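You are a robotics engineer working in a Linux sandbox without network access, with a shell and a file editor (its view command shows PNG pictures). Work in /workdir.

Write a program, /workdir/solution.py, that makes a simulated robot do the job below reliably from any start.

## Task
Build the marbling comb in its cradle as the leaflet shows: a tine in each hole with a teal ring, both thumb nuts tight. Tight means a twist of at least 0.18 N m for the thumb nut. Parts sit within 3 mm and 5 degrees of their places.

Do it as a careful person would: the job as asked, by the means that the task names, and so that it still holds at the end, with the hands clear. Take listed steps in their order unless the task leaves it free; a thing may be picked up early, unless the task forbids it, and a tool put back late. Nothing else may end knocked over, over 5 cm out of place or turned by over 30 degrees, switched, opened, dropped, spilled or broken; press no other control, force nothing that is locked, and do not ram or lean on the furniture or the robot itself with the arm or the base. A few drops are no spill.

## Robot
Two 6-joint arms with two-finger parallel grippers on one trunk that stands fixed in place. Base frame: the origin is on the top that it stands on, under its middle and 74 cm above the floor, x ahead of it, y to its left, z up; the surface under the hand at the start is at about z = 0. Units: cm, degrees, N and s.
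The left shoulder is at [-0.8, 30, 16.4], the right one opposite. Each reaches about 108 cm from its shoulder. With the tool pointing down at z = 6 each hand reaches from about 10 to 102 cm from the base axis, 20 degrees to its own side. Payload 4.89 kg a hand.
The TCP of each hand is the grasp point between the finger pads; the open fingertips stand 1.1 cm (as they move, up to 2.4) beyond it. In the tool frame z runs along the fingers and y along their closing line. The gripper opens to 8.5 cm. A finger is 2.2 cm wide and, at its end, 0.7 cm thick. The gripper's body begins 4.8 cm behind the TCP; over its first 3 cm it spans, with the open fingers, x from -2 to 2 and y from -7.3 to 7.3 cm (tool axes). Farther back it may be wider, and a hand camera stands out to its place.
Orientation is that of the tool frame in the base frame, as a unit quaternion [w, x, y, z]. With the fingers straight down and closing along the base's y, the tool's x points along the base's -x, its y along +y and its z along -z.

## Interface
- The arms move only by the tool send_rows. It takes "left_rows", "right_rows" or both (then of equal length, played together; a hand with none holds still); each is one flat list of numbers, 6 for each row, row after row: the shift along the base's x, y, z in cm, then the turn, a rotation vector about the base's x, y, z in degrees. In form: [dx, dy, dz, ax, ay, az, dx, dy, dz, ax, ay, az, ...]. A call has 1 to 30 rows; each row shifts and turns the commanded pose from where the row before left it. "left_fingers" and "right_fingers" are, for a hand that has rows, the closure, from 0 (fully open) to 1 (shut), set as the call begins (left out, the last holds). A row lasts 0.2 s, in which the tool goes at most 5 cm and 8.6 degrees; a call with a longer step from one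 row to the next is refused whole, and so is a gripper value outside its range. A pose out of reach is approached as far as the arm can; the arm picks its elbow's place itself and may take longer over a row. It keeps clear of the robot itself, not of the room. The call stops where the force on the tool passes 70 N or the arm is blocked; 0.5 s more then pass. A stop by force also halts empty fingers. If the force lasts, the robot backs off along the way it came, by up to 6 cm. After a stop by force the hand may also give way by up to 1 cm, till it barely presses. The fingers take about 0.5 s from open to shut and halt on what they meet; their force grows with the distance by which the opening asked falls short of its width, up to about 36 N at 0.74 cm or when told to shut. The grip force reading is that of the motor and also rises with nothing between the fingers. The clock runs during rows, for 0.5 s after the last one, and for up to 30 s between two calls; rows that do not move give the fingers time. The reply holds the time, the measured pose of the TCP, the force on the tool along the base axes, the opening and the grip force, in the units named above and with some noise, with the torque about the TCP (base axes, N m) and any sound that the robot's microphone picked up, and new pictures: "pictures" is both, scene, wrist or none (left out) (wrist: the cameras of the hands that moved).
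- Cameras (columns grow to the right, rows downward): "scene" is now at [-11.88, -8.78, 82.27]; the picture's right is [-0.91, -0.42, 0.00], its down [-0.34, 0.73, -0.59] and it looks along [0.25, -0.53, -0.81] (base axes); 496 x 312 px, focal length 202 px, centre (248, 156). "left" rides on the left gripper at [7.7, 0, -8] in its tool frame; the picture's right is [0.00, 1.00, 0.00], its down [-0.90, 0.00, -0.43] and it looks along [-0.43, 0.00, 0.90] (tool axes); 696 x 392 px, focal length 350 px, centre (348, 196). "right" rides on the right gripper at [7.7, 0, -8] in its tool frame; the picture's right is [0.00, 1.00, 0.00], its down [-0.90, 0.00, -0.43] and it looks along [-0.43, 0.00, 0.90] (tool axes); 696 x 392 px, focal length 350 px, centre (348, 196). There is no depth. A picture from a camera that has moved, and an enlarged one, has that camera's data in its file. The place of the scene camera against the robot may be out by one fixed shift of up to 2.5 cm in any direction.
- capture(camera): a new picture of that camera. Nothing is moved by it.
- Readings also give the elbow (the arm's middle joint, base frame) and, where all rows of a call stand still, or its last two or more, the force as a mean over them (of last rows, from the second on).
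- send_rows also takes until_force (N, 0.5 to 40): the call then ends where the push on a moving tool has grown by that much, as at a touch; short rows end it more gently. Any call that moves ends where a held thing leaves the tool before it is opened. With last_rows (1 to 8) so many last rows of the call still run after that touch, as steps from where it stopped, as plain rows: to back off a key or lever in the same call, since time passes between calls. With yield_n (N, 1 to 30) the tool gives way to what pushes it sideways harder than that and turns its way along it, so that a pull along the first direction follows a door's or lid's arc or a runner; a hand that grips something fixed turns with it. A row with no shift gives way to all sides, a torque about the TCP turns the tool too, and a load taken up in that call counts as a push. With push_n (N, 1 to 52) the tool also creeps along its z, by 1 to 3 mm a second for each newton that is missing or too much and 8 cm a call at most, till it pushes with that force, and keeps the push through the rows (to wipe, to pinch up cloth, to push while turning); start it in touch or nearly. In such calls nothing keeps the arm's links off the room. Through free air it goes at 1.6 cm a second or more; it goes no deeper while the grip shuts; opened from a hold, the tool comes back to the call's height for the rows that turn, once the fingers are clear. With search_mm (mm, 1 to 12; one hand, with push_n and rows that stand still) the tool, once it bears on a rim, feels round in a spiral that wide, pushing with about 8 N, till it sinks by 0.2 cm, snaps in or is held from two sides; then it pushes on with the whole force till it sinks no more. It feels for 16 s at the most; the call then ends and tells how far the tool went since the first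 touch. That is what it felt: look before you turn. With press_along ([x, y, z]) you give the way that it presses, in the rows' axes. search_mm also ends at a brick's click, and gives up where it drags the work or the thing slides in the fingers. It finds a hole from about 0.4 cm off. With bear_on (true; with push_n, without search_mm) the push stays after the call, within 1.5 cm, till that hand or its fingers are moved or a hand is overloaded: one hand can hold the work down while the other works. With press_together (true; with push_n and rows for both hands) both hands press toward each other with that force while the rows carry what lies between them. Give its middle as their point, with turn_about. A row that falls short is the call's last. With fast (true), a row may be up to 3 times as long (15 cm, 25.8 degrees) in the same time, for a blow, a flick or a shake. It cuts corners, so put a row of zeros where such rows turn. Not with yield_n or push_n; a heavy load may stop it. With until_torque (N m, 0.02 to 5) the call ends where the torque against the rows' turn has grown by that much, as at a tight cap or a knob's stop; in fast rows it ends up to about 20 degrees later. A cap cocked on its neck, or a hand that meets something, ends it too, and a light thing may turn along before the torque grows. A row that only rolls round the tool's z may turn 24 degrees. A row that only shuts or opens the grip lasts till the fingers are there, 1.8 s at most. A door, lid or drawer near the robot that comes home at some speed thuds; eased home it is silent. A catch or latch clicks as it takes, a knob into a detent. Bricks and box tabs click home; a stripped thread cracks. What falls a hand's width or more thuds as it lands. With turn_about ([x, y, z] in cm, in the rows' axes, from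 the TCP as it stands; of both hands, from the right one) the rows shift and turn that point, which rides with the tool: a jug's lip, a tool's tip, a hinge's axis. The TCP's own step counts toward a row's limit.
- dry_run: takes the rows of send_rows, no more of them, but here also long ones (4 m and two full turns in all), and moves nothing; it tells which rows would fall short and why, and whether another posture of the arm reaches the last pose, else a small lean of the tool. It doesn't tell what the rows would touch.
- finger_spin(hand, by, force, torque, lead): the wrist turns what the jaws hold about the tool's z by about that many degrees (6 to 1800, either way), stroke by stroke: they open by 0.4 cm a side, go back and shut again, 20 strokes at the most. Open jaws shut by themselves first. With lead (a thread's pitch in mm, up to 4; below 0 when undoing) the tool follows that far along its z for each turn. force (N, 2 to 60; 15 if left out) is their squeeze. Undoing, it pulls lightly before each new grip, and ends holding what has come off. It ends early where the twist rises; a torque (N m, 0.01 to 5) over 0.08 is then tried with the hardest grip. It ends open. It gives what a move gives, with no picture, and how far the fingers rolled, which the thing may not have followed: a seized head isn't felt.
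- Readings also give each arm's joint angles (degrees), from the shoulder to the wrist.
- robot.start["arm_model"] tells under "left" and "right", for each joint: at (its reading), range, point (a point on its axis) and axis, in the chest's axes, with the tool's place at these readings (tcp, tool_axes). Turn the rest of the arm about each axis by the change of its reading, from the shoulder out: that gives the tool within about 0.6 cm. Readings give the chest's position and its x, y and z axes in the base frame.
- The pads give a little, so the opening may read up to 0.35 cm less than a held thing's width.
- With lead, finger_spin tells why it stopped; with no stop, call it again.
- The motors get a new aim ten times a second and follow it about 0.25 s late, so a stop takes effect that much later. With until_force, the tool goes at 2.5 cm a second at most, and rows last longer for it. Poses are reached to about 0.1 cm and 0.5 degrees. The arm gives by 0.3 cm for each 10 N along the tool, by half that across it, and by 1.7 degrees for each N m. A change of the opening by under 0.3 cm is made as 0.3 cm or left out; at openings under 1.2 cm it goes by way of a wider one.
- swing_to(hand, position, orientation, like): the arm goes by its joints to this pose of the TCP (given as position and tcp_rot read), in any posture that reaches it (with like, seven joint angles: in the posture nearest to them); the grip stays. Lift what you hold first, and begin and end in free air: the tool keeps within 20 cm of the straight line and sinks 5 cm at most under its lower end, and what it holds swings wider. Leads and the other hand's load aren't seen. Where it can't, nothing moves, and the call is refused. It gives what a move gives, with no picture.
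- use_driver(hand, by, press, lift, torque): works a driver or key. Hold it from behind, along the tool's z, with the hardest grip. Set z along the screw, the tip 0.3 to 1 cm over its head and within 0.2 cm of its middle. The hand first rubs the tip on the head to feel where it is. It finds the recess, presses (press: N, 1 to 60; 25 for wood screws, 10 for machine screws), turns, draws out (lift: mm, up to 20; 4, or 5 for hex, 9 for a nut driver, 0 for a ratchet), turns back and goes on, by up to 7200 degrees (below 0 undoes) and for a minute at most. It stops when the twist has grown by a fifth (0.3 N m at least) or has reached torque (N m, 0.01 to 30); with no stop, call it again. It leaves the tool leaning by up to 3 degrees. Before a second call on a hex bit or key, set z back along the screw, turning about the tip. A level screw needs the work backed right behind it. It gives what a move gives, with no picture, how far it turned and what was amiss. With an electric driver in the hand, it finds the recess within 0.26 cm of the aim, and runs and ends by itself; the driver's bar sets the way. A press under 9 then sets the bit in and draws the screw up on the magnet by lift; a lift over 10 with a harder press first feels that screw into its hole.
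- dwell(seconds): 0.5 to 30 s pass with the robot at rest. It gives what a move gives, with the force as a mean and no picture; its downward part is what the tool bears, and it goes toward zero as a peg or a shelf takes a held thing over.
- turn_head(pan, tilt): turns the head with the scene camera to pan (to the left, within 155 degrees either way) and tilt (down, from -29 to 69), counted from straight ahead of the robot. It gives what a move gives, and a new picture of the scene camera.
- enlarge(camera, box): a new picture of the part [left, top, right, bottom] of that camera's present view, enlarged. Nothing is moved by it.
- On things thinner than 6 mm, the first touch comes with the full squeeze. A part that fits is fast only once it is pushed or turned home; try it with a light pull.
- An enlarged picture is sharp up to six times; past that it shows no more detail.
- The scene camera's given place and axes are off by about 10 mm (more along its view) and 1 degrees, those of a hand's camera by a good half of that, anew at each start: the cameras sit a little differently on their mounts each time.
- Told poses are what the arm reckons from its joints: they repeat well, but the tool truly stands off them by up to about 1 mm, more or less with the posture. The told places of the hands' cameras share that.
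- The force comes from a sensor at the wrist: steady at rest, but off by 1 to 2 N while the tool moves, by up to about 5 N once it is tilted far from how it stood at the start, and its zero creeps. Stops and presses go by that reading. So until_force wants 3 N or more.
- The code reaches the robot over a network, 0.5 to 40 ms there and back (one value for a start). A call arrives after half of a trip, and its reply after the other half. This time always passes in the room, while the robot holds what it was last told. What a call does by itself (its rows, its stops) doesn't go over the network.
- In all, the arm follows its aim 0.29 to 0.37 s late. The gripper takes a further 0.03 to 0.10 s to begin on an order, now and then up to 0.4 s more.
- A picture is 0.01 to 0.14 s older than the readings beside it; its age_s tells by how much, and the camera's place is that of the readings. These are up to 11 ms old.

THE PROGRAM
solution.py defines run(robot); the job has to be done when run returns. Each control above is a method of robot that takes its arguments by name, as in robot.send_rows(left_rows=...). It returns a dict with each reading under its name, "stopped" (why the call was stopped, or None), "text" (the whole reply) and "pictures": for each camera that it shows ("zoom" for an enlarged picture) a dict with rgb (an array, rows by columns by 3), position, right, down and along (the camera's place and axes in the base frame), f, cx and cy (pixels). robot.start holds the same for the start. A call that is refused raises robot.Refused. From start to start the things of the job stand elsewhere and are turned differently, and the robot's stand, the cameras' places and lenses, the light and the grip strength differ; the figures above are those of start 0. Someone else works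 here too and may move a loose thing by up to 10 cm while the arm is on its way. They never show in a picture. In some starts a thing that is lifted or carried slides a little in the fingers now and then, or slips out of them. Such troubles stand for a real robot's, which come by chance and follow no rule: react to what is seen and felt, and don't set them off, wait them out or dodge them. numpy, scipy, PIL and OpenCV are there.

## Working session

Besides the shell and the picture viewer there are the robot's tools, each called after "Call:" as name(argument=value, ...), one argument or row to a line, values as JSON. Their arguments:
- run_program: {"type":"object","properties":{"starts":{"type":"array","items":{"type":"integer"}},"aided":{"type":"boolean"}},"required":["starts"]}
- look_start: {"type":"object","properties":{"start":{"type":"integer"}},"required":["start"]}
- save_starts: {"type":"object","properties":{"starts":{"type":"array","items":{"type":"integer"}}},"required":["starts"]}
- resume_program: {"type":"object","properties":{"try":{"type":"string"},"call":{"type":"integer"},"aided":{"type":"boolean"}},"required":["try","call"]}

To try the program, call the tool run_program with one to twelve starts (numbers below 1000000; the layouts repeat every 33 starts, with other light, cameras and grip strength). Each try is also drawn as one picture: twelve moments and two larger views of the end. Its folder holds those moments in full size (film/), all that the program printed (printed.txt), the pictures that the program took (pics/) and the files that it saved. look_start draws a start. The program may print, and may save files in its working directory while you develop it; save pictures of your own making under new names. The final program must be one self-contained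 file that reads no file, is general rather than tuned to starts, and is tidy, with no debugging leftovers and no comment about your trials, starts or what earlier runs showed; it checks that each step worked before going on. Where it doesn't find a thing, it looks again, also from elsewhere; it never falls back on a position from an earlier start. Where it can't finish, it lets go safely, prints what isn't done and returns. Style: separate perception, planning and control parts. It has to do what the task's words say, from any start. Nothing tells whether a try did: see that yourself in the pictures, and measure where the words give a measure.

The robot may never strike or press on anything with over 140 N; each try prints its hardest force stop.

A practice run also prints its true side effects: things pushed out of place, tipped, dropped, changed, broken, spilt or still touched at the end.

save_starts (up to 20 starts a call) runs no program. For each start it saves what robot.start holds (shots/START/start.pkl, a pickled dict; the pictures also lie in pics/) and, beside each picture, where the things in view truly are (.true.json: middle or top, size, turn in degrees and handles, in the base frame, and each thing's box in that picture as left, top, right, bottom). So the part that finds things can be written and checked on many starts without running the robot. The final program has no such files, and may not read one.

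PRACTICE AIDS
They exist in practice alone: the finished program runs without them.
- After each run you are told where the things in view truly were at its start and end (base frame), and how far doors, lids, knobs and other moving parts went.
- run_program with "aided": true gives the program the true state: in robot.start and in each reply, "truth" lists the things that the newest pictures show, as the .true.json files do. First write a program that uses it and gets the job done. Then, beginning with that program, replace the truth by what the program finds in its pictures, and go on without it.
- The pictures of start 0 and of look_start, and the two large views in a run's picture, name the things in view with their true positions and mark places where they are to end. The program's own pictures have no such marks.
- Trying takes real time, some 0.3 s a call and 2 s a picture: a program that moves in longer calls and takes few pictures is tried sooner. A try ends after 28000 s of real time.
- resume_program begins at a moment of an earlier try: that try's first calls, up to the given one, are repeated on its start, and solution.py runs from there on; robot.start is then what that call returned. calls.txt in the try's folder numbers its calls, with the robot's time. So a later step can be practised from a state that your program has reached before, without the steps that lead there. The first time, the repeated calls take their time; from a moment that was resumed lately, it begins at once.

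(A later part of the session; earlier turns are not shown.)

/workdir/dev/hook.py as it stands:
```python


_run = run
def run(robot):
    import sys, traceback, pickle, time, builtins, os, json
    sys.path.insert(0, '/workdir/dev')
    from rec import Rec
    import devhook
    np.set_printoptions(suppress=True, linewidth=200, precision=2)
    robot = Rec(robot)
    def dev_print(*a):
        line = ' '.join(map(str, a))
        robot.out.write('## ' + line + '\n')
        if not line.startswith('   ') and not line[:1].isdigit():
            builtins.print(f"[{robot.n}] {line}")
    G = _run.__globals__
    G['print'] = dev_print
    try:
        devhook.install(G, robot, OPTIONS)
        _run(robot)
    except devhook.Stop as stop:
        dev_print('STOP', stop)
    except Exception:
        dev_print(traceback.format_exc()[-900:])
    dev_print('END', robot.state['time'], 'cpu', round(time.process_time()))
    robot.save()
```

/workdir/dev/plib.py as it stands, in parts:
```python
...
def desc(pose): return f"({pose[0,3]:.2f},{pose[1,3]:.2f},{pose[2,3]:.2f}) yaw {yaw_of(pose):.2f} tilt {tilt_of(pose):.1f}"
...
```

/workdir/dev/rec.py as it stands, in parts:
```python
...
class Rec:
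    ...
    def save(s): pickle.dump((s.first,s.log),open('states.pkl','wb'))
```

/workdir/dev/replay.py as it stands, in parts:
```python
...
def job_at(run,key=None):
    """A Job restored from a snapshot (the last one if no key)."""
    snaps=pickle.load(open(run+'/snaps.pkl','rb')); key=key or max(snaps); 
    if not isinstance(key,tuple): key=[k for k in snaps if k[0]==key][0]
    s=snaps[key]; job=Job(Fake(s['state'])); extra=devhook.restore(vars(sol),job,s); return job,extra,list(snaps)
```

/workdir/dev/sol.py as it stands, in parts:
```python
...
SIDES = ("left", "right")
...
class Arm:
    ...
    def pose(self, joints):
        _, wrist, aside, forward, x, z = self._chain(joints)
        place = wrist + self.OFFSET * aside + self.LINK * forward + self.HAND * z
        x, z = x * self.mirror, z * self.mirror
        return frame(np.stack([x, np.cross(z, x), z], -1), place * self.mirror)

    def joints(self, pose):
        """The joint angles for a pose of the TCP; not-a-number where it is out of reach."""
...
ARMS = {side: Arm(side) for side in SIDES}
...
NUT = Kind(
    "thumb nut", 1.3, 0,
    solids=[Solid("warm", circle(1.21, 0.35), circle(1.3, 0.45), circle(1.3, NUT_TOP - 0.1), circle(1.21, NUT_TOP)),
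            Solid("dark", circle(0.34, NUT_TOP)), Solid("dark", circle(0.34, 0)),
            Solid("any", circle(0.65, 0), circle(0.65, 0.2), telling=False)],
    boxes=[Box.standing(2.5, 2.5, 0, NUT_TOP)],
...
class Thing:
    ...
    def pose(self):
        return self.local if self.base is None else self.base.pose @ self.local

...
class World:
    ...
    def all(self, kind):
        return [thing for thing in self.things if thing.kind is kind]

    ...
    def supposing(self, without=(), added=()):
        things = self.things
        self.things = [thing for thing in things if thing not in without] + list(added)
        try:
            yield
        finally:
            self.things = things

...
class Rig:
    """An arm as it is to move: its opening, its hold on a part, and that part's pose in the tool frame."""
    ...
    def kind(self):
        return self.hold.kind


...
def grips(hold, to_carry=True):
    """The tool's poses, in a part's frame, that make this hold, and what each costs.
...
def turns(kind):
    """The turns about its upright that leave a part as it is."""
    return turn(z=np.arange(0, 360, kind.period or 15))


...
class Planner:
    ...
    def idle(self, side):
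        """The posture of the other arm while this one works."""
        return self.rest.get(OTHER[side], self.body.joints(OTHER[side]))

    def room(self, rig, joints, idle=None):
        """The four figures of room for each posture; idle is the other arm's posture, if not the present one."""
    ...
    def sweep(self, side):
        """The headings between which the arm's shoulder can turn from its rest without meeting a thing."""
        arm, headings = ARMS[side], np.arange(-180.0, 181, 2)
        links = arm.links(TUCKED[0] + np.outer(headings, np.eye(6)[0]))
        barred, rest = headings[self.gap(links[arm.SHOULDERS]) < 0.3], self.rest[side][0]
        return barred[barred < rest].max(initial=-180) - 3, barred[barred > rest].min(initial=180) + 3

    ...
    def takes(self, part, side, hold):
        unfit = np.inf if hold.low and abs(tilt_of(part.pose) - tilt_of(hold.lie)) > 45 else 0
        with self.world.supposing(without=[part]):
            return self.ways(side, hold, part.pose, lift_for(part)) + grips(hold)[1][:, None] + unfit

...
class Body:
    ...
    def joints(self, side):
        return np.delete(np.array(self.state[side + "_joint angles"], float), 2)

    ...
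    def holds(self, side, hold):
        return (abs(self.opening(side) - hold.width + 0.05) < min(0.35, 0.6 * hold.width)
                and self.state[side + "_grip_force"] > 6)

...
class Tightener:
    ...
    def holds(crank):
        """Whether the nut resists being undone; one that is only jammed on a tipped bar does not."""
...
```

```bash
cd /workdir/dev; grep -n "##" ../runs/067_start548/trace.txt | tail -40 | cut -c1-200; ls ../runs/067_start548 ../runs/067_start548/film; ls ../runs/067_start548/pics | tail -12; cat parts/30_parts.py | sed -n 1,230p
```

```text
713:##    tine? 0.75 0.99 0.39
714:##    base 1.0 0.79 [-0.13  0.08 -0.06  0.1  -0.01  0.17]
715:##    tine? 0.85 1.0 0.47
716:##    base 1.0 0.79 [-0.14  0.07 -0.06  0.11 -0.    0.16]
717:##    tine? 1.0 0.99 0.42
725:## 787 carry handle bar left 0 1.8 [ 10.  -15.7   0. ] [ 20.5 -40.9   7.2]
727:##    refit handle bar 0.71 1.0 [ 0.12 -0.13 -0.    0.   -0.   -0.13]
730:##    refit handle bar 0.82 1.0 [ 0.02  0.   -0.    0.   -0.   -0.01]
738:##    held 0.81 0.47 [-0.16  0.03  0.2   0.11  0.45 -0.08]
742:##    held 0.79 0.51 [ 0.29  0.01  0.14 -0.19  2.36  0.03]
743:##    base 0.85 0.43 [ 0.01 -0.03 -0.09  0.08  0.04  0.03]
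746:##    held 0.55 0.52 [ 0.02  0.01  0.01  0.01  0.24 -0.08]
751:##    lowered 0.0 0.0 -0.04 [ 1.2 -0.8  2.4]
755:##    base 1.0 0.01 [ 0.06  0.02 -0.04 -0.08  0.04  0.17]
756:##    seated 0.63 0.99 [-0.01 -0.   -0.1  -0.14  0.1  -0.25] [-0.05 -0.   -0.08  0.04 -0.   -0.12]
762:## 822 carry thumb nut left 0 0.5 [ 30. -28.  -0.] [ 20.5 -30.5   9. ]
764:##    refit thumb nut 0.97 0.8 [ 0.15 -0.03 -0.    0.    0.    0.  ]
767:##    refit thumb nut 0.95 0.82 [ 0.01 -0.04  0.   -0.    0.    0.  ]
776:##    held 0.99 0.79 [-0.02 -0.02  0.    0.13 -0.94 -0.  ]
781:##    held 0.96 0.81 [ 0.02 -0.01  0.    0.13 -0.27  0.  ]
782:##    base 0.92 0.11 [ 0.02 -0.    0.02 -0.03  0.18  0.03]
788:##    held 0.97 0.8 [-0.01  0.01  0.    0.14 -0.22  0.  ]
789:##    base 1.0 0.1 [ 0.01 -0.02  0.01 -0.03  0.1  -0.09]
794:##    lowered 0.0 0.0 -0.05 [ 0.6 -2.6  2.3]
798:##    base 0.88 0.19 [-0.01 -0.02  0.   -0.    0.   -0.23]
799:##    seated 0.69 0.8 [ 0.08 -0.01 -0.05 -0.01  0.1  -0.  ] [ 0.08 -0.01 -0.05]
803:## 854 carry thumb nut left 0 2.0 [ 34.9 -23.4   0. ] [ 20.5 -51.3   9. ]
805:##    refit thumb nut 0.92 0.74 [ 0.02  0.    0.    0.   -0.    0.  ]
808:##    refit thumb nut 0.9 0.77 [ 0.02  0.01  0.    0.   -0.   -0.  ]
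817:##    held 0.95 0.64 [-0.04  0.06  0.02 -0.08 -0.35  0.05]
820:## Trying again, as the part slipped from the left hand.
829:##    lead [ 23.5 -41.6   1.7] 0.82
838:##    laid 1.0 177 0.65 0 True 1.0 0.77
839:##    located [ 23.52 -41.8    1.71] 176.7
840:## A step failed, as no hand can carry the thumb nut.
841:## A step failed, as no hand can carry the thumb nut.
842:## A step failed, as no hand can carry the thumb nut.
843:## A step failed, as no hand can carry the thumb nut.
846:## Not done: start the nuts, tighten the nuts.
847:## END 908.5 cpu 184
../runs/067_start548:
calls.txt
film
film.png
pics
printed.txt
snaps.pkl
solution.py
states.pkl
trace.txt

../runs/067_start548/film:
00_0s.png
01_29s.png
02_76s.png
03_109s.png
04_162s.png
05_202s.png
06_306s.png
07_379s.png
08_525s.png
09_658s.png
10_859s.png
11_908s.png
642_left.json
642_left.png
645_left.json
645_left.png
648_left.json
648_left.png
649_zoom.json
649_zoom.png
652_left.json
652_left.png
653_zoom.json
653_zoom.png
# =============================================================================
# Parts
# =============================================================================

SEAT_HEIGHT, GUIDE_HEIGHT = 4.8, 1.0  # the cradle bears the spine at this height, between guides
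SPINE_TOP, BAR_TOP = 1.4, 1.2
STUD_X, STUD_TOP = 10.4, 4.8
SHANK, HEAD, TINE_TOP = 4.8, 5.3, 5.8
LYING_TILT = 6.5  # of a tine that lies on its tip and its head
HOLDER_FLOOR, HOLDER_TOP = 0.4, 2.8
NUT_TOP = 1.4
NUT_CATCH = 0.6  # how far a nut slips over its stud before the thread begins
BAR_SEAT = SPINE_TOP + TINE_TOP - SHANK  # the bar lies on the tines' heads
NUT_DOWN = BAR_SEAT + BAR_TOP
PITCH, FACE = 0.1, 45.0  # of the thread; from one face of the nut to the next
HOLES = [(x, y) for x in np.arange(-7.5, 8, 3) for y in (-0.9, 0.9)]
HOLDER_HOLES = [(x, 0.0) for x in (-4.0, 0.0, 4.0)]
STUDS = (-STUD_X, STUD_X)


def oblong(length, width, z, x=0.0, y=0.0):
    return vec(x + length / 2 * np.array([1, 1, -1, -1]), y + width / 2 * np.array([1, -1, -1, 1]), z)


def circle(radius, z, x=0.0, y=0.0, count=24):
    angles = np.arange(count) * 2 * np.pi / count
    return vec(x + radius * np.cos(angles), y + radius * np.sin(angles), z)


def dots(xs, ys, z):
    return vec(*grid(xs, ys), z)


def rim(length, width, z, spacing):
    """Points round an oblong."""
    xs, ys = (np.linspace(-size / 2, size / 2, int(size / spacing) + 2) for size in (length, width))
    return np.concatenate([dots(xs[1:-1], ys[[0, -1]], z), dots(xs[[0, -1]], ys, z)])


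class Solid:
    """A convex piece or a flat mark whose outline is looked for in pictures.

    The cue names what sets it off from what lies around it; a telling outline has to show.
    Some pieces stand out only once the thing is tilted.
    """

    def __init__(self, cue, *layers, telling=True, from_tilt=0.0):
        self.cue, self.corners, self.telling, self.from_tilt = cue, np.concatenate(layers), telling, from_tilt
        self.flat = len(layers) == 1


@dataclass
class Marks:
    """Points of a thing at rest that have a paint (weight over 0), or beside it that have not (below 0)."""

    paint: str
    points: np.ndarray
    weight: float


@dataclass(eq=False)
class Hold:
    """A way to have a part between the pads, reckoned for the part in that pose on the table."""

    width: float
    opening: float
    lowest: float  # height of the fingertips
    offsets: tuple  # along the table's x
    leans: tuple = (0, 12, -12, 22, -22, 32, -32, 42, -42, 52)
    lie: np.ndarray = field(default_factory=shift)
    asides: tuple = (0,)  # along the table's y, on which the fingers close
    kind: "Kind" = None

    @property
    def usual(self):
        return self is self.kind.holds[0]

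    @property
    def low(self):
        """Whether the part lies so low that the pads ride up over it, unless they reach right down to the table."""
        return self.lowest < 0.2


@dataclass(eq=False)
class Kind:
    name: str
    size: float  # half its length
    period: float  # it looks the same after a turn by this much; 0 if it is round
    solids: list
    boxes: list
    marks: list = field(default_factory=list)
    rest: np.ndarray = field(default_factory=shift)  # its pose as it lies on the table
    chance: float = 0.72  # a picture may bear out so much of its outlines by chance
    holds: tuple = ()  # the usual one, then those for a part that has fallen
    rods: Capsules = None  # its rough shape, if it is loose
    touch: float = 0.0  # a push that tells that it has met something
    tumbles: np.ndarray = field(default_factory=lambda: shift(z=[0.0]))  # how it may be turned after a fall
    tilts: tuple = (0,)  # those in which it can lie on the table by itself
    halfway: np.ndarray = ()  # poses to leave it in on the table, if one hold cannot turn it the right way up

    def __post_init__(self):
        for hold in self.holds:
            hold.kind = self

    def headings(self, step):
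        """The ways that it can be turned as it lies on the table."""
        return np.arange(0, 360 if tilt_of(self.rest) > 1 else self.period or step, step)

    def steady(self, pose):
        return np.abs(tilt_of(pose) - np.array(self.tilts)).min() < 10

    def middle(self, pose):
        return origin(pose @ self.boxes[0].pose)

    def corners(self, pose):
        return carry(pose, np.concatenate([solid.corners for solid in self.solids]))

    def lowest(self, pose):
        return self.corners(pose)[:, 2].min()


def plank_rods(z):
    return [((-11.4, y, z), (11.4, y, z), z + 0.1) for y in (-1.35, 0, 1.35)]


def on_edge(thickness):
    return shift(0, thickness / 2, 2) @ turn(x=90)


PLANK_DOTS = [0, -3, 3, -6, 6, -9, 9, -11.3, 11.3], [0, -1.2, 1.2]
PLANK_TUMBLES = turn(x=[0, 30, -30, 60, -60, 90, -90, 115, -115, 180])
TIPPED = shift(y=[-2, 2]) @ turn(x=[45, -45]) @ shift(y=[2, -2])  # let go from here, a plank settles the right way up
UPSIDE_DOWN, ON_RIM = shift(z=NUT_TOP) @ turn(y=180), shift(-0.87, 0, 1.3) @ turn(y=90)
LYING = shift(z=0.655) @ turn(y=LYING_TILT - 90) @ turn(z=180) @ shift(z=-HEAD)
ON_HEAD = shift(z=TINE_TOP) @ turn(y=180)
STEEP, SLANTING = (0, 20, -20), (0, 22, -22, 35, -35, 44, -44, 54)

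SPINE = Kind(
    "spine", 12.0, 180,
    solids=[Solid("warm", oblong(24, 4, 0), oblong(24, 4, SPINE_TOP))]
    + [Solid("dark", circle(0.22, SPINE_TOP, x, y), telling=False) for x, y in HOLES]
    + [Solid("cool", circle(0.74, SPINE_TOP, x, y), telling=False) for x, y in HOLES]
    + [Solid("cool", circle(0.3, SPINE_TOP, x), circle(0.3, STUD_TOP - 0.15, x), circle(0.18, STUD_TOP, x),
             telling=False) for x in STUDS],
    boxes=[Box.standing(24, 4, 0, SPINE_TOP)] + [Box.standing(0.6, 0.6, SPINE_TOP, STUD_TOP, x) for x in STUDS],
    marks=[Marks("wood", dots(*PLANK_DOTS, SPINE_TOP), 1.0), Marks("wood", rim(26.4, 6.4, 0.7, 3), -1.0),
           Marks("teal", vec(*np.transpose(HOLES), SPINE_TOP), 1.0)],
    holds=(Hold(4.0, 5.6, 0.25, (0, -2.5, 2.5)),
           Hold(SPINE_TOP, 3.2, 2.3, (0, -3, 3, -6, 6), STEEP, on_edge(SPINE_TOP)),
           Hold(0.6, 2.4, SPINE_TOP + 0.4, (0,), STEEP, turn(z=90) @ shift(x=STUD_X))),
    rods=Capsules.of(plank_rods(SPINE_TOP / 2) + [((x, 0, SPINE_TOP), (x, 0, STUD_TOP - 0.3), 0.4) for x in STUDS]),
    touch=12.0, tumbles=PLANK_TUMBLES, tilts=(0, 90, 118.6), halfway=TIPPED)

BAR = Kind(
    "handle bar", 12.0, 180,
    solids=[Solid("warm", oblong(24, 4, 0), oblong(24, 4, BAR_TOP)),
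            Solid("any", oblong(10.8, 2.2, BAR_TOP), oblong(10.8, 2.2, 3.3), oblong(10.2, 1.6, 3.6),
                  telling=False, from_tilt=40)]
    + [Solid("dark", circle(0.36, BAR_TOP, x), telling=False) for x in STUDS],
    boxes=[Box.standing(24, 4, 0, BAR_TOP), Box.standing(10.8, 2.2, BAR_TOP, 3.6)],
    marks=[Marks("walnut", dots(*PLANK_DOTS, BAR_TOP), 1.0), Marks("walnut", rim(26.4, 6.4, 0.6, 3), -1.0)],
    holds=(Hold(2.2, 4.2, BAR_TOP + 0.4, (0, -2, 2, -3.6, 3.6)), Hold(3.6, 5.2, 2.0, (0, -3, 3), STEEP, on_edge(3.6))),
    rods=Capsules.of(plank_rods(BAR_TOP / 2) + [((-4.4, 0, 2.5), (4.4, 0, 2.5), 1.2)]),
    touch=8.0, tumbles=PLANK_TUMBLES, tilts=(0, 90, 110.5), halfway=TIPPED)

NUT = Kind(
    "thumb nut", 1.3, 0,
    solids=[Solid("warm", circle(1.21, 0.35), circle(1.3, 0.45), circle(1.3, NUT_TOP - 0.1), circle(1.21, NUT_TOP)),
            Solid("dark", circle(0.34, NUT_TOP)), Solid("dark", circle(0.34, 0)),
            Solid("any", circle(0.65, 0), circle(0.65, 0.2), telling=False)],
    boxes=[Box.standing(2.5, 2.5, 0, NUT_TOP)],
    marks=[Marks("brass", circle(0.8, 1.0, count=8), 1.0), Marks("brass", circle(2.4, 0.7, count=10), -1.0)],
    holds=(Hold(2.6, 3.8, 0.25, (0,)), Hold(2.6, 3.8, 0.22, (0,), SLANTING, UPSIDE_DOWN),
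           Hold(2.6, 3.8, 0.4, (0, -0.45, 0.45), SLANTING, ON_RIM)),
    rods=Capsules.of([((0, 0, 0.7), (0, 0, 0.7), 1.4)]), touch=6.0,
    tumbles=np.concatenate([turn(y=[0, 180])]
                           + [turn(z=np.arange(0, 360, 45)) @ turn(y=tilt) for tilt in (45, 90, 135)]),
    tilts=(0, 90, 180), halfway=turn(z=np.arange(0, 360, 30)) @ ON_RIM)

TINE = Kind(
    "tine", 2.9, 0,
    solids=[Solid("any", circle(0.6, SHANK), circle(0.6, TINE_TOP - 0.1), circle(0.5, TINE_TOP)),
            Solid("any", circle(0.08, 0), circle(0.2, 0.5), circle(0.2, SHANK)),
            Solid("any", circle(0.51, TINE_TOP), telling=False)],
    boxes=[Box.standing(1.15, 1.15, SHANK, TINE_TOP), Box.standing(0.4, 0.4, 0, SHANK)],
    marks=[Marks("gleam", dots([0, -0.3, 0.4], [0, -0.25, 0.25], 1.2), 0.5),
           Marks("wire", np.linspace((1.0, 0, 0.55), (4.8, 0, 0.15), 9), 0.5),
           Marks("wire", np.concatenate([dots([1.5, 2.5, 3.5, 4.5], [-0.8, 0.8], 0.2),
                                         dots([6.0, 6.7], [0], 0.1)]), -0.5),
           Marks("gleam", circle(1.25, 0.6, count=10)[1:], -0.5)],
    rest=LYING,
    holds=(Hold(1.2, 2.4, SHANK - 0.1, (0,)), Hold(1.2, 2.2, 0.25, (0, -0.6, 0.6), STEEP, LYING),
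           Hold(0.4, 1.35, 0.19, (2.0, 2.8, 3.5, 4.2), STEEP, LYING, (0, -0.22, 0.22)),
           Hold(0.4, 2.4, 3.3, (0,), STEEP, ON_HEAD)),
    rods=Capsules.of([((0, 0, 0.3), (0, 0, HEAD), 0.4)]), touch=4.0, tilts=(90 - LYING_TILT, 180),
    halfway=shift(z=[0.55]) @ turn(y=-120) @ shift(z=-TINE_TOP))

HOLDER = Kind(
    "tine holder", 5.8, 180,
    solids=[Solid("warm", oblong(11.6, 5.4, 0), oblong(11.6, 5.4, HOLDER_TOP))],
    boxes=[Box.standing(11.6, 5.4, 0, HOLDER_TOP)],
    marks=[Marks("wood", dots([-2, 2, -5, 5], [0, -1.9, 1.9], HOLDER_TOP), 1.0),
           Marks("wood", rim(14.6, 8.4, 1.4, 2.5), -1.0)],
    rods=Capsules.of([((-4.4, y, 1.4), (4.4, y, 1.4), 1.4) for y in (-1.3, 1.3)]))

GUIDES = [guide for s in (-1, 1) for guide in (
    (0.8, 5.8, s * 12.45, 0), (2.8, 0.8, s * 10.6, -2.45), (2.8, 0.8, s * 10.6, 2.45))]
CRADLE = Kind(
    "cradle", 14.5, 180,
    solids=[Solid("dark", oblong(28.95, 8, 0), oblong(28.95, 8, 0.95))]
    + [Solid("cool", oblong(length, width, SEAT_HEIGHT, x, y), oblong(length, width, SEAT_HEIGHT + 0.55, x, y),
             oblong(length - 0.5, width - 0.5, SEAT_HEIGHT + GUIDE_HEIGHT, x, y)) for length, width, x, y in GUIDES]
    + [Solid("light", circle(0.36, 1.0, x, y), telling=False) for x in (-13.72, 13.72) for y in (-3, 3)],
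    boxes=[Box.standing(29, 8, 0, 1.0)] + [Box.standing(3.6, 5.8, 1.0, SEAT_HEIGHT, x) for x in (-11.05, 11.05)]
    + [Box.standing(length, width, SEAT_HEIGHT, SEAT_HEIGHT + GUIDE_HEIGHT, x, y) for length, width, x, y in GUIDES],
    marks=[Marks("slate", dots([0, -4, 4, -8, 8, -13, 13], [0, -3, 3], 1.0), 1.0),
           Marks("slate", rim(32, 11, 0.4, 4), -1.0),
           Marks("blue", np.concatenate([dots([-12.45, 12.45], [-2, 0, 2], 5.4),
                                         dots([-11.2, -10, 10, 11.2], [-2.45, 2.45], 5.4)]), 1.0)])


def on_board(*points):
    """Points of the leaflet's page, from the middle of its foot."""
    return carry(BOARD, vec(*np.transpose(points), 0))


BOARD = shift(y=-9.9) @ turn(x=60)
LEAFLET = Kind(
    "leaflet", 21.0, 360,
    solids=[Solid("paper", on_board((-21, 0.7), (21, 0.7), (21, 30.7), (-21, 30.7)), telling=False),
```

```bash
cd /workdir/dev; sed -n 815,840p ../runs/067_start548/trace.txt | cut -c1-200; python3 -c "
from PIL import Image
import glob
fs=['648_left','649_zoom','652_left','653_zoom']
im=Image.new('RGB',(1392,784))
for i,f in enumerate(fs): im.paste(Image.open('/workdir/runs/067_start548/pics/'+f+'.png').resize((696,392)),((i%2)*696,(i//2)*392))
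im.save('/tmp/a548.png')"
```

```text
585 864.9 capture
586 864.9 enlarge
##    held 0.95 0.64 [-0.04  0.06  0.02 -0.08 -0.35  0.05]
587 864.9 dry_run
588 868.5 send_rows l n30 d[-13.54 -26.45 4.37 -53.71 30.14 -169.67]  p[28.92 -36.65 14.94] F[0.0 0.1 0.6] T[-0.04 -0.02 0.01] o0.0 g30.6 stopped in row 14 (left hand): the held thing left the tool; t
## Trying again, as the part slipped from the left hand.
589 869.6 send_rows l n1 d[0.0 0.0 0.0 0.0 0.0 0.0] {'left_fingers': 0.55} p[28.92 -36.65 14.94] F[-0.3 0.2 0.5] T[-0.04 -0.04 0.01] o3.8 g0.0 
590 872.1 send_rows l n9 d[-0.38 -0.47 8.98 0.0 0.0 0.0]  p[28.55 -37.09 23.94] F[-0.6 -0.1 -0.7] T[0.02 -0.11 -0.03] o3.8 g0.0 
591 872.1 dry_run
592 874.5 send_rows l n6 d[-2.73 0.44 -2.52 -2.3 9.44 16.16]  p[25.83 -36.65 21.46] F[1.3 -0.1 0.2] T[0.01 0.16 -0.01] o3.8 g0.1 
593 874.5 capture
594 874.5 dry_run
595 882.0 send_rows l n26 d[3.69 0.0 -0.04 -0.08 -14.61 -179.74]  p[29.54 -36.71 21.37] F[-0.9 -0.3 -0.1] T[0.03 -0.14 0.02] o3.8 g0.1 
596 882.0 capture
##    lead [ 23.5 -41.6   1.7] 0.82
597 882.0 dry_run
598 885.4 send_rows l n8 d[-2.84 -3.04 -8.71 -4.97 18.2 29.53]  p[26.74 -39.76 12.71] F[0.6 -0.9 0.5] T[0.13 0.06 -0.03] o3.8 g0.1 
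599 885.4 capture
600 885.4 enlarge
601 885.4 dry_run
602 892.6 send_rows l n26 d[0.96 -0.09 -0.25 41.27 40.5 170.59]  p[27.72 -39.75 12.42] F[0.7 -0.9 0.2] T[0.1 0.06 -0.05] o3.8 g0.0 
603 892.6 capture
604 892.6 enlarge
##    laid 1.0 177 0.65 0 True 1.0 0.77
##    located [ 23.52 -41.8    1.71] 176.7
## A step failed, as no hand can carry the thumb nut.
```

View /tmp/a548.png

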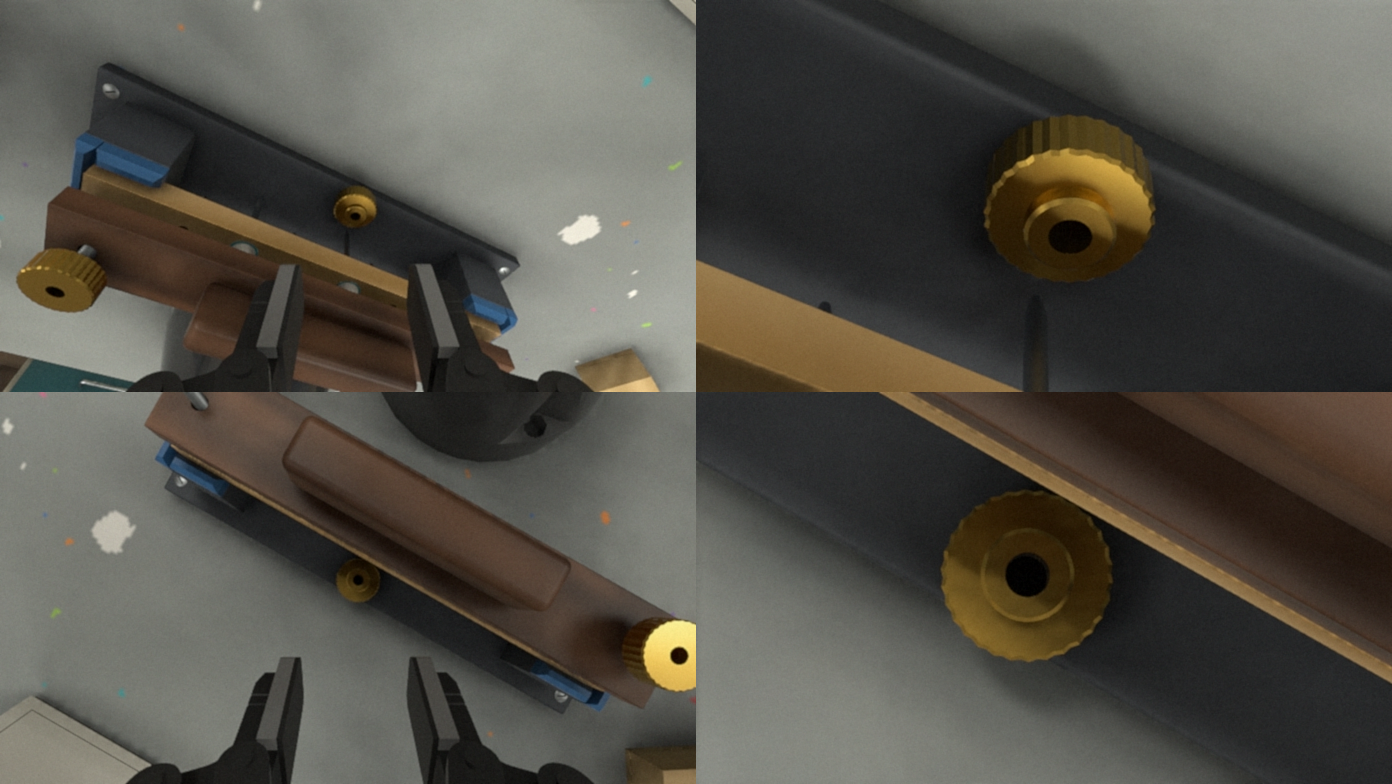

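```bash
cd /workdir/dev; cat > t71.py <<'E'
from replay import *
import time
run='/workdir/runs/067_start548'
job,extra,keys=job_at(run)
W,P=job.world,job.planner
for t in W.things: print(t.kind.name,desc(t.pose),t.base and t.base.kind.name)
nut=[t for t in W.all(NUT) if t.base is None][0]
print(P.rest,[P.sweep(s) for s in SIDES])
for h in NUT.holds:
  for s in SIDES:
    T=P.takes(nut,s,h); print(NUT.holds.index(h),s,np.isfinite(T).sum(1))
h=NUT.holds[1]
with W.supposing(without=[nut]):
  for s in SIDES:
    tools=nut.pose@turns(NUT)@grips(h)[0][:,None]
    r=P.room(Rig(s,h.opening),ARMS[s].joints(tools),P.idle(s))
    print(s); print(r[...,0].round(1)); print(r[...,1].round(1))
E
python3 t71.py
```

```text
leaflet (50.57,-35.59,0.00) yaw -90.04 tilt 0.0 None
cradle (20.48,-40.91,0.00) yaw 89.87 tilt 0.0 None
tine holder (23.50,-15.02,-0.00) yaw 122.67 tilt 0.0 None
tine holder (16.16,-78.73,-0.00) yaw 68.49 tilt 0.0 None
spine (20.48,-40.91,4.80) yaw 89.87 tilt 0.0 cradle
tine (21.39,-36.41,1.40) yaw 89.87 tilt 0.0 spine
tine (19.59,-33.41,1.40) yaw 89.87 tilt 0.0 spine
tine (21.37,-42.41,1.40) yaw 89.87 tilt 0.0 spine
tine (21.36,-48.41,1.40) yaw 89.87 tilt 0.0 spine
tine (19.57,-45.41,1.40) yaw 89.87 tilt 0.0 spine
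tine (19.58,-39.41,1.40) yaw 89.87 tilt 0.0 spine
handle bar (20.48,-40.91,7.20) yaw 89.87 tilt 0.0 spine
thumb nut (20.50,-30.51,9.00) yaw 89.87 tilt 0.0 spine
thumb nut (23.48,-41.82,2.41) yaw -174.23 tilt 176.7 None
{'left': array([  0., -15., 100.,  85.,  90.,   0.]), 'right': array([120., -15., 100.,  85.,  90.,   0.])} [(np.float64(-183.0), np.float64(183.0)), (np.float64(-33.0), np.float64(183.0))]
0 left [0 0 0 0 0 0 0]
0 right [0 0 0 0 0 0 0]
1 left [0 0 0 0 0 0 0 0 0 0 0 0 0 0 0 0]
1 right [0 0 0 0 0 0 0 0 0 0 0 0 0 0 0 0]
2 left [0 0 0 0 0 0 0 0 0 0 0 0 0 0 0 0 0 0 0 0 0 0 0 0 0 0 0 0 0 0 0 0 0 0 0 0 0 0 0 0 0 0 0 0 0 0 0 0]
2 right [0 0 0 0 0 0 0 0 0 0 0 0 0 0 0 0 0 0 0 0 0 0 0 0 0 0 0 0 0 0 0 0 0 0 0 0 0 0 0 0 0 0 0 0 0 0 0 0]
left
[[  0.5   0.7   0.9   0.9   0.9   0.9   0.9   0.9   0.9   0.9   0.9   0.9   0.9   0.9   0.9   0.9   0.9  -inf   0.9   0.9   0.9   0.9   0.9   0.9]
 [  0.9   0.9   0.9   0.9   0.9  -inf   0.9   0.9   0.9   0.9   0.9   0.9   0.5   0.7   0.9   0.9   0.9   0.9   0.9   0.9   0.9   0.9   0.9   0.9]
 [ -3.4  -3.2  -1.5  -0.    1.    1.    1.6   2.6   3.8   5.    5.4   5.3   4.9   2.2  -inf  -inf  -inf  -inf  -inf  -inf  -inf  -inf  -4.1  -3.8]
 [  4.9   2.2  -inf  -inf  -inf  -inf  -inf  -inf  -inf  -inf  -4.1  -3.8  -3.4  -3.2  -1.5  -0.    1.    1.    1.6   2.6   3.8   5.    5.4   5.3]
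 [  4.9   2.2  -inf  -inf  -inf  -inf  -inf  -inf  -inf  -inf  -4.1  -3.8  -3.1  -2.2  -1.1  -0.    1.   -inf   1.6   2.6   3.8   5.    5.4   5.3]
 [ -3.1  -2.2  -1.1  -0.    1.   -inf   1.6   2.6   3.8   5.    5.4   5.3   4.9   2.2  -inf  -inf  -inf  -inf  -inf  -inf  -inf  -inf  -4.1  -3.8]
 [ -7.   -6.8  -4.2  -1.1  -0.2   0.4   1.6   3.1   4.7   5.2   5.6   6.2   3.8  -inf  -inf  -inf  -inf  -inf  -inf  -inf  -inf  -inf  -inf  -6.7]
 [  3.8  -inf  -inf  -inf  -inf  -inf  -inf  -inf  -inf  -inf  -inf  -6.7  -7.   -6.8  -4.2  -1.1  -0.2   0.4   1.6   3.1   4.7   5.2   5.6   6.2]
 [  3.8  -inf  -inf  -inf  -inf  -inf  -inf  -inf  -inf  -inf  -inf  -6.7  -7.   -6.8  -4.2  -1.1  -0.2  -inf   1.6   3.1   4.7   5.2   5.6   6.2]
 [ -7.   -6.8  -4.2  -1.1  -0.2  -inf   1.6   3.1   4.7   5.2   5.6   6.2   3.8  -inf  -inf  -inf  -inf  -inf  -inf  -inf  -inf  -inf  -inf  -6.7]
 [ -9.7  -9.   -4.9  -2.1  -0.9   0.1   1.6   3.4   4.9   5.3   4.8   5.1   2.6  -inf  -inf  -inf  -inf  -inf  -inf  -inf  -inf  -inf  -inf  -8. ]
 [  2.6  -inf  -inf  -inf  -inf  -inf  -inf  -inf  -inf  -inf  -inf  -8.   -9.7  -9.   -4.9  -2.1  -0.9   0.1   1.6   3.4   4.9   5.3   4.8   5.1]
 [  2.6  -inf  -inf  -inf  -inf  -inf  -inf  -inf  -inf  -inf  -inf  -8.   -9.7  -9.   -4.9  -2.1  -0.9  -inf   1.6   3.4   4.9   5.3   4.8   5.1]
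 [ -9.7  -9.   -4.9  -2.1  -0.9  -inf   1.6   3.4   4.9   5.3   4.8   5.1   2.6  -inf  -inf  -inf  -inf  -inf  -inf  -inf  -inf  -inf  -inf  -8. ]
 [-12.5  -8.9  -5.5  -3.8  -1.6  -0.1   1.8   3.9   5.    3.    2.3   2.8   0.4  -inf  -inf  -inf  -inf  -inf  -inf  -inf  -inf  -inf  -inf -10.1]
 [  0.4  -inf  -inf  -inf  -inf  -inf  -inf  -inf  -inf  -inf  -inf -10.1 -12.5  -8.9  -5.5  -3.8  -1.6  -0.1   1.8   3.9   5.    3.    2.3   2.8]]
[[-2.7 -2.7 -2.7 -2.7 -2.7 -2.7 -2.7 -2.7 -2.7 -2.7 -2.7 -2.7 -2.7 -2.7 -2.7 -2.7 -2.7 -inf -2.7 -2.7 -2.7 -2.7 -2.7 -2.7]
 [-2.7 -2.7 -2.7 -2.7 -2.7 -inf -2.7 -2.7 -2.7 -2.7 -2.7 -2.7 -2.7 -2.7 -2.7 -2.7 -2.7 -2.7 -2.7 -2.7 -2.7 -2.7 -2.7 -2.7]
 [-3.6 -3.6 -3.6 -3.6 -3.5 -3.5 -3.2 -2.5 -2.2 -2.5 -1.7 -0.7  0.1  0.  -inf -inf -inf -inf -inf -inf -inf -inf -3.7 -3.7]
 [ 0.1  0.  -inf -inf -inf -inf -inf -inf -inf -inf -3.7 -3.7 -3.6 -3.6 -3.6 -3.6 -3.5 -3.5 -3.2 -2.5 -2.2 -2.5 -1.7 -0.7]
 [ 0.1  0.  -inf -inf -inf -inf -inf -inf -inf -inf -3.7 -3.7 -3.6 -3.6 -3.6 -3.6 -3.5 -inf -3.2 -2.5 -2.2 -2.5 -1.7 -0.7]
 [-3.6 -3.6 -3.6 -3.6 -3.5 -inf -3.2 -2.5 -2.2 -2.5 -1.7 -0.7  0.1  0.  -inf -inf -inf -inf -inf -inf -inf -inf -3.7 -3.7]
 [-2.6 -2.7 -3.1 -3.9 -4.6 -4.5 -4.2 -2.8 -2.4 -2.1 -0.7 -0.   0.4 -inf -inf -inf -inf -inf -inf -inf -inf -inf -inf -3. ]
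 [ 0.4 -inf -inf -inf -inf -inf -inf -inf -inf -inf -inf -3.  -2.6 -2.7 -3.1 -3.9 -4.6 -4.5 -4.2 -2.8 -2.4 -2.1 -0.7 -0. ]
 [ 0.4 -inf -inf -inf -inf -inf -inf -inf -inf -inf -inf -3.  -2.6 -2.7 -3.1 -3.9 -4.6 -inf -4.2 -2.8 -2.4 -2.1 -0.7 -0. ]
 [-2.6 -2.7 -3.1 -3.9 -4.6 -inf -4.2 -2.8 -2.4 -2.1 -0.7 -0.   0.4 -inf -inf -inf -inf -inf -inf -inf -inf -inf -inf -3. ]
 [-2.1 -2.1 -2.2 -3.  -4.5 -4.5 -3.9 -2.4 -2.  -1.5 -0.3  0.4  0.2 -inf -inf -inf -inf -inf -inf -inf -inf -inf -inf -2.2]
 [ 0.2 -inf -inf -inf -inf -inf -inf -inf -inf -inf -inf -2.2 -2.1 -2.1 -2.2 -3.  -4.5 -4.5 -3.9 -2.4 -2.  -1.5 -0.3  0.4]
 [ 0.2 -inf -inf -inf -inf -inf -inf -inf -inf -inf -inf -2.2 -2.1 -2.1 -2.2 -3.  -4.5 -inf -3.9 -2.4 -2.  -1.5 -0.3  0.4]
 [-2.1 -2.1 -2.2 -3.  -4.5 -inf -3.9 -2.4 -2.  -1.5 -0.3  0.4  0.2 -inf -inf -inf -inf -inf -inf -inf -inf -inf -inf -2.2]
 [-2.4 -2.6 -2.6 -2.8 -4.4 -4.7 -4.5 -3.1 -2.4 -0.8 -1.4 -2.6 -3.4 -inf -inf -inf -inf -inf -inf -inf -inf -inf -inf -2.4]
 [-3.4 -inf -inf -inf -inf -inf -inf -inf -inf -inf -inf -2.4 -2.4 -2.6 -2.6 -2.8 -4.4 -4.7 -4.5 -3.1 -2.4 -0.8 -1.4 -2.6]]
right
[[ -inf  -inf  -inf  -inf  -inf  -inf  -inf  -inf  -inf  -inf  -inf  -inf  -inf  -inf  -inf  -inf  -inf  -inf  -inf  -inf  -inf  -inf  -inf  -inf]
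 [ -inf  -inf  -inf  -inf  -inf  -inf  -inf  -inf  -inf  -inf  -inf  -inf  -inf  -inf  -inf  -inf  -inf  -inf  -inf  -inf  -inf  -inf  -inf  -inf]
 [ -inf  -inf  -inf  -inf  -inf  -inf  -inf  -inf  -2.4  -0.5   1.    2.2  -0.8  -8.9 -16.2 -20.2  -inf  -inf -30.5 -28.8 -26.   -inf  -inf  -inf]
 [ -0.8  -8.9 -16.2 -20.2  -inf  -inf -30.5 -28.8 -26.   -inf  -inf  -inf  -inf  -inf  -inf  -inf  -inf  -inf  -inf  -inf  -2.4  -0.5   1.    2.2]
 [ -0.8  -8.9 -16.2 -20.2 -28.2 -30.8 -30.5 -28.8 -26.   -inf  -inf  -inf  -inf  -inf  -inf  -inf  -inf  -inf  -inf  -inf  -2.4  -0.5   1.    2.2]
 [ -inf  -inf  -inf  -inf  -inf  -inf  -inf  -inf  -2.4  -0.5   1.    2.2  -0.8  -8.9 -16.2 -20.2 -28.2 -30.8 -30.5 -28.8 -26.   -inf  -inf  -inf]
 [ -inf  -inf  -inf  -inf  -inf  -inf  -inf  -2.3   0.9   3.6   5.6   6.2   6.7  -0.4 -11.4 -19.6  -inf  -inf -32.4 -31.4 -29.2  -inf  -inf  -inf]
 [  6.7  -0.4 -11.4 -19.6  -inf  -inf -32.4 -31.4 -29.2  -inf  -inf  -inf  -inf  -inf  -inf  -inf  -inf  -inf  -inf  -2.3   0.9   3.6   5.6   6.2]
 [  6.3  -0.4 -11.4 -19.6 -27.7 -32.2 -32.4 -31.4 -29.2  -inf  -inf  -inf  -inf  -inf  -inf  -inf  -inf  -inf  -inf  -2.3   0.9   3.6   5.6   6.2]
 [ -inf  -inf  -inf  -inf  -inf  -inf  -inf  -2.3   0.9   3.6   5.6   6.2   6.3  -0.4 -11.4 -19.6 -27.7 -32.2 -32.4 -31.4 -29.2  -inf  -inf  -inf]
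 [ -inf  -inf  -inf  -inf  -inf  -inf  -inf  -0.    3.6   5.3   5.8   6.4   6.9   4.4  -8.5 -18.6  -inf  -inf  -inf  -inf  -inf  -inf  -inf  -inf]
 [  6.9   4.4  -8.5 -18.6  -inf  -inf  -inf  -inf  -inf  -inf  -inf  -inf  -inf  -inf  -inf  -inf  -inf  -inf  -inf  -0.    3.6   5.3   5.8   6.4]
 [  6.9   4.4  -8.5 -18.6 -26.9 -32.6 -33.2 -32.7 -31.4  -inf  -inf  -inf  -inf  -inf  -inf  -inf  -inf  -inf  -inf  -0.    3.6   5.3   5.8   6.4]
 [ -inf  -inf  -inf  -inf  -inf  -inf  -inf  -0.    3.6   5.3   5.8   6.4   6.9   4.4  -8.5 -18.6 -26.9 -32.6 -33.2 -32.7 -31.4  -inf  -inf  -inf]
 [ -inf  -inf  -inf  -inf  -inf  -inf  -1.8   3.    4.9   5.6   6.1   6.7   6.3   3.7  -5.5 -17.2  -inf  -inf  -inf  -inf  -inf  -inf  -inf  -inf]
 [  6.3   3.7  -5.5 -17.2  -inf  -inf  -inf  -inf  -inf  -inf  -inf  -inf  -inf  -inf  -inf  -inf  -inf  -inf  -1.8   3.    4.9   5.6   6.1   6.7]]
[[-inf -inf -inf -inf -inf -inf -inf -inf -inf -inf -inf -inf -inf -inf -inf -inf -inf -inf -inf -inf -inf -inf -inf -inf]
 [-inf -inf -inf -inf -inf -inf -inf -inf -inf -inf -inf -inf -inf -inf -inf -inf -inf -inf -inf -inf -inf -inf -inf -inf]
 [-inf -inf -inf -inf -inf -inf -inf -inf -2.2 -2.5 -1.7 -0.7  0.1  0.  -0.9 -2.  -inf -inf -2.8 -3.4 -3.6 -inf -inf -inf]
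 [ 0.1  0.  -0.9 -2.  -inf -inf -2.8 -3.4 -3.6 -inf -inf -inf -inf -inf -inf -inf -inf -inf -inf -inf -2.2 -2.5 -1.7 -0.7]
 [ 0.1  0.  -0.9 -2.  -2.  -2.1 -2.8 -3.4 -3.6 -inf -inf -inf -inf -inf -inf -inf -inf -inf -inf -inf -2.2 -2.5 -1.7 -0.7]
 [-inf -inf -inf -inf -inf -inf -inf -inf -2.2 -2.5 -1.7 -0.7  0.1  0.  -0.9 -2.  -2.  -2.1 -2.8 -3.4 -3.6 -inf -inf -inf]
 [-inf -inf -inf -inf -inf -inf -inf -2.8 -2.4 -2.1 -0.7 -0.   0.4  0.4 -0.1 -0.9 -inf -inf -2.4 -3.3 -3.8 -inf -inf -inf]
 [ 0.4  0.4 -0.1 -0.9 -inf -inf -2.4 -3.3 -3.8 -inf -inf -inf -inf -inf -inf -inf -inf -inf -inf -2.8 -2.4 -2.1 -0.7 -0. ]
 [ 0.4  0.4 -0.1 -0.9 -2.4 -2.4 -2.4 -3.3 -3.8 -inf -inf -inf -inf -inf -inf -inf -inf -inf -inf -2.8 -2.4 -2.1 -0.7 -0. ]
 [-inf -inf -inf -inf -inf -inf -inf -2.8 -2.4 -2.1 -0.7 -0.   0.4  0.4 -0.1 -0.9 -2.4 -2.4 -2.4 -3.3 -3.8 -inf -inf -inf]
 [-inf -inf -inf -inf -inf -inf -inf -2.4 -2.  -1.5 -0.3  0.4  0.4  0.4  0.3 -0.4 -inf -inf -inf -inf -inf -inf -inf -inf]
 [ 0.4  0.4  0.3 -0.4 -inf -inf -inf -inf -inf -inf -inf -inf -inf -inf -inf -inf -inf -inf -inf -2.4 -2.  -1.5 -0.3  0.4]
 [ 0.4  0.4  0.3 -0.4 -2.  -2.2 -2.9 -3.6 -3.5 -inf -inf -inf -inf -inf -inf -inf -inf -inf -inf -2.4 -2.  -1.5 -0.3  0.4]
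 [-inf -inf -inf -inf -inf -inf -inf -2.4 -2.  -1.5 -0.3  0.4  0.4  0.4  0.3 -0.4 -2.  -2.2 -2.9 -3.6 -3.5 -inf -inf -inf]
 [-inf -inf -inf -inf -inf -inf -4.5 -3.1 -2.4 -0.8  0.2  0.4  0.4  0.3  0.3  0.1 -inf -inf -inf -inf -inf -inf -inf -inf]
 [ 0.4  0.3  0.3  0.1 -inf -inf -inf -inf -inf -inf -inf -inf -inf -inf -inf -inf -inf -inf -4.5 -3.1 -2.4 -0.8  0.2  0.4]]
```

```bash
cd /workdir/dev; cp -r parts parts_bak_067; cat ed.py; grep -n "passed\|lift_for" parts/*.py devhook.py hook.py x_*.py | cut -c1-160; cat x_resume.py; cat devhook.py | head -60
```

```text
def sub(p,*pairs):
    p='/workdir/dev/parts/'+p; s=open(p).read()
    for a,b in pairs:
        assert s.count(a)==1,(p,s.count(a),a); s=s.replace(a,b)
    open(p,'w').write(s)
def cut(p,a,b):
    s=open('/workdir/dev/parts/'+p).read(); i=s.index(a); return s[i:s.index(b,i)]
parts/50_planning.py:114:        self.passed = {side: np.empty((0, 6)) for side in SIDES}  # postures that each arm came by; they may lead back
parts/50_planning.py:192:        stops = np.concatenate(stops + [self.passed[rig.side][-6:]])
parts/50_planning.py:308:            return self.ways(side, hold, part.pose, lift_for(part)) + grips(hold)[1][:, None] + unfit
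parts/50_planning.py:475:def lift_for(part):
parts/70_job.py:26:        self.planner.passed[rig.side] = np.concatenate([self.planner.passed[rig.side], route])
parts/70_job.py:351:                                     [tool, shift(z=lift_for(part)) @ tool])
parts/70_job.py:376:        body.glide(side, shift(z=lift_for(part)) @ body.pose(side), 0.25)
# practice only: goes on from the snapshot that suits the resumed moment
import glob
J=G['Job']; steps=J.steps; now=robot.start['time']; best=None
for f in glob.glob('/workdir/runs/%s/snaps.pkl'%opt['runs']):
    for k,s in pickle.load(open(f,'rb')).items():
        d=abs(s['state']['time']-now)/10+sum(np.abs(np.subtract(s['state'][x+'_position'],robot.start.get(x+'_position',s['state'][x+'_position']))).sum() for x in('left','right'))
        if best is None or d<best[0]: best=(d,f,k,s)
G['print']('resume',best[:3])
def my_steps(self):
    S=steps(self)
    if not self.world.things:
        extra=restore(G,self,best[3]); self.body.state=dict(best[3]['state'],**self.body.state)
        if best[2][1]=='find': self.world.lose(extra[0],self.body.pose(min(G['SIDES'],key=lambda s:self.body.pose(s)[2,3]))[:3,3])
    del S['find the parts']
    if self.spine.base is not None: del S['fetch the far parts']
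    if any(t.kind.name=='handle bar' and t.base is not None for t in self.world.things): del S['set the tines']
    return S
J.steps=my_steps
C=G['Carrier']; carry=C.carry; done=[]
def my_carry(self,part,moves):
    ok=carry(self,part,moves); done.append(ok)
    if sum(done)>=opt.get('carries',99): raise Stop('enough')
    return ok
C.carry=my_carry
if opt.get('tines_only'):
    def stop(self): raise Stop('tines set')
    J.lay_bar=stop
"""Development only: snapshots of the job's state, cut-short runs, resuming."""
import pickle, numpy as np
class Stop(BaseException): pass
def dump(G, job, extra=()):
    w = job.world; things = list(w.things) + [p for p in extra if p not in w.things]
    for t in list(things):
        if t.base is not None and t.base not in things: things.append(t.base)
    return dict(things=[(t.kind.name, t.local, things.index(t.base) if t.base else None, t in w.things) for t in things],
                extra=[things.index(p) for p in extra], bare=w.bare, mounts={k: v.copy() for k, v in job.body.mounts.items()},
                rest=job.planner.rest, holes=job.holes, state={k: v for k, v in job.body.state.items() if k not in ('pictures',)})
def restore(G, job, snap):
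    K = {k.name: k for k in list(G['WANTED']) + [G['TINE']]}
    things = [G['Thing'](K[n], l) for n, l, b, _ in snap['things']]
    for t, (_, _, b, _) in zip(things, snap['things']): t.base = None if b is None else things[b]
    job.world.things = [t for t, s in zip(things, snap['things']) if s[3]]
    job.world.bare, job.planner.rest, job.holes = snap['bare'], snap['rest'], snap['holes']
    for k, v in snap['mounts'].items(): job.body.mounts[k][:] = v
    return [things[k] for k in snap['extra']]
def install(G, robot, opt):
    Job, Carrier, Scout = G['Job'], G['Carrier'], G['Scout']; box = {}; snaps = {}
    def snap(tag, extra=()):
        snaps[(robot.n, tag)] = dump(G, box['job'], extra); pickle.dump(snaps, open('snaps.pkl', 'wb'))
    init = Job.__init__
    def job_init(self, r): init(self, r); box['job'] = self
    Job.__init__ = job_init
    def wrap(cls, name, before):
        f = getattr(cls, name)
        def g(self, *a, **k): before(self, *a, **k); return f(self, *a, **k)
        setattr(cls, name, g)
    wrap(Carrier, 'carry', lambda self, part, *a, **k: snap('carry', [part]))
    wrap(G['Tightener'], 'at', lambda self, *a: snap('screw'))
    wrap(Job, 'clear_hands', lambda self: snap('end'))
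    def at_find(self, part, seats, near):
        snap('find', [part])
        if opt.get('stop_at_drop') and part not in self.world.things:
            poses = []; pts = np.array(near) * [1, 1, 0] + G['dots']([-10, 0, 10], [-10, 0, 10], 1)
            for _ in range(4):
                v = self.mover.look_at(pts, 32, unlike=poses); poses.append(self.body.pose(v.side))
            raise Stop('dropped ' + part.kind.name + ' near ' + str(np.round(near, 1)))
    wrap(Scout, 'find', at_find)
    if opt.get('no_screw'):
        def stop(self, *a): raise Stop('nuts placed')
        G['Tightener'].run_down = stop
    if opt.get('extra'): exec(open(opt['extra']).read(), dict(G=G, robot=robot, opt=opt, box=box, snap=snap, Stop=Stop, restore=restore, np=np, pickle=pickle))
```

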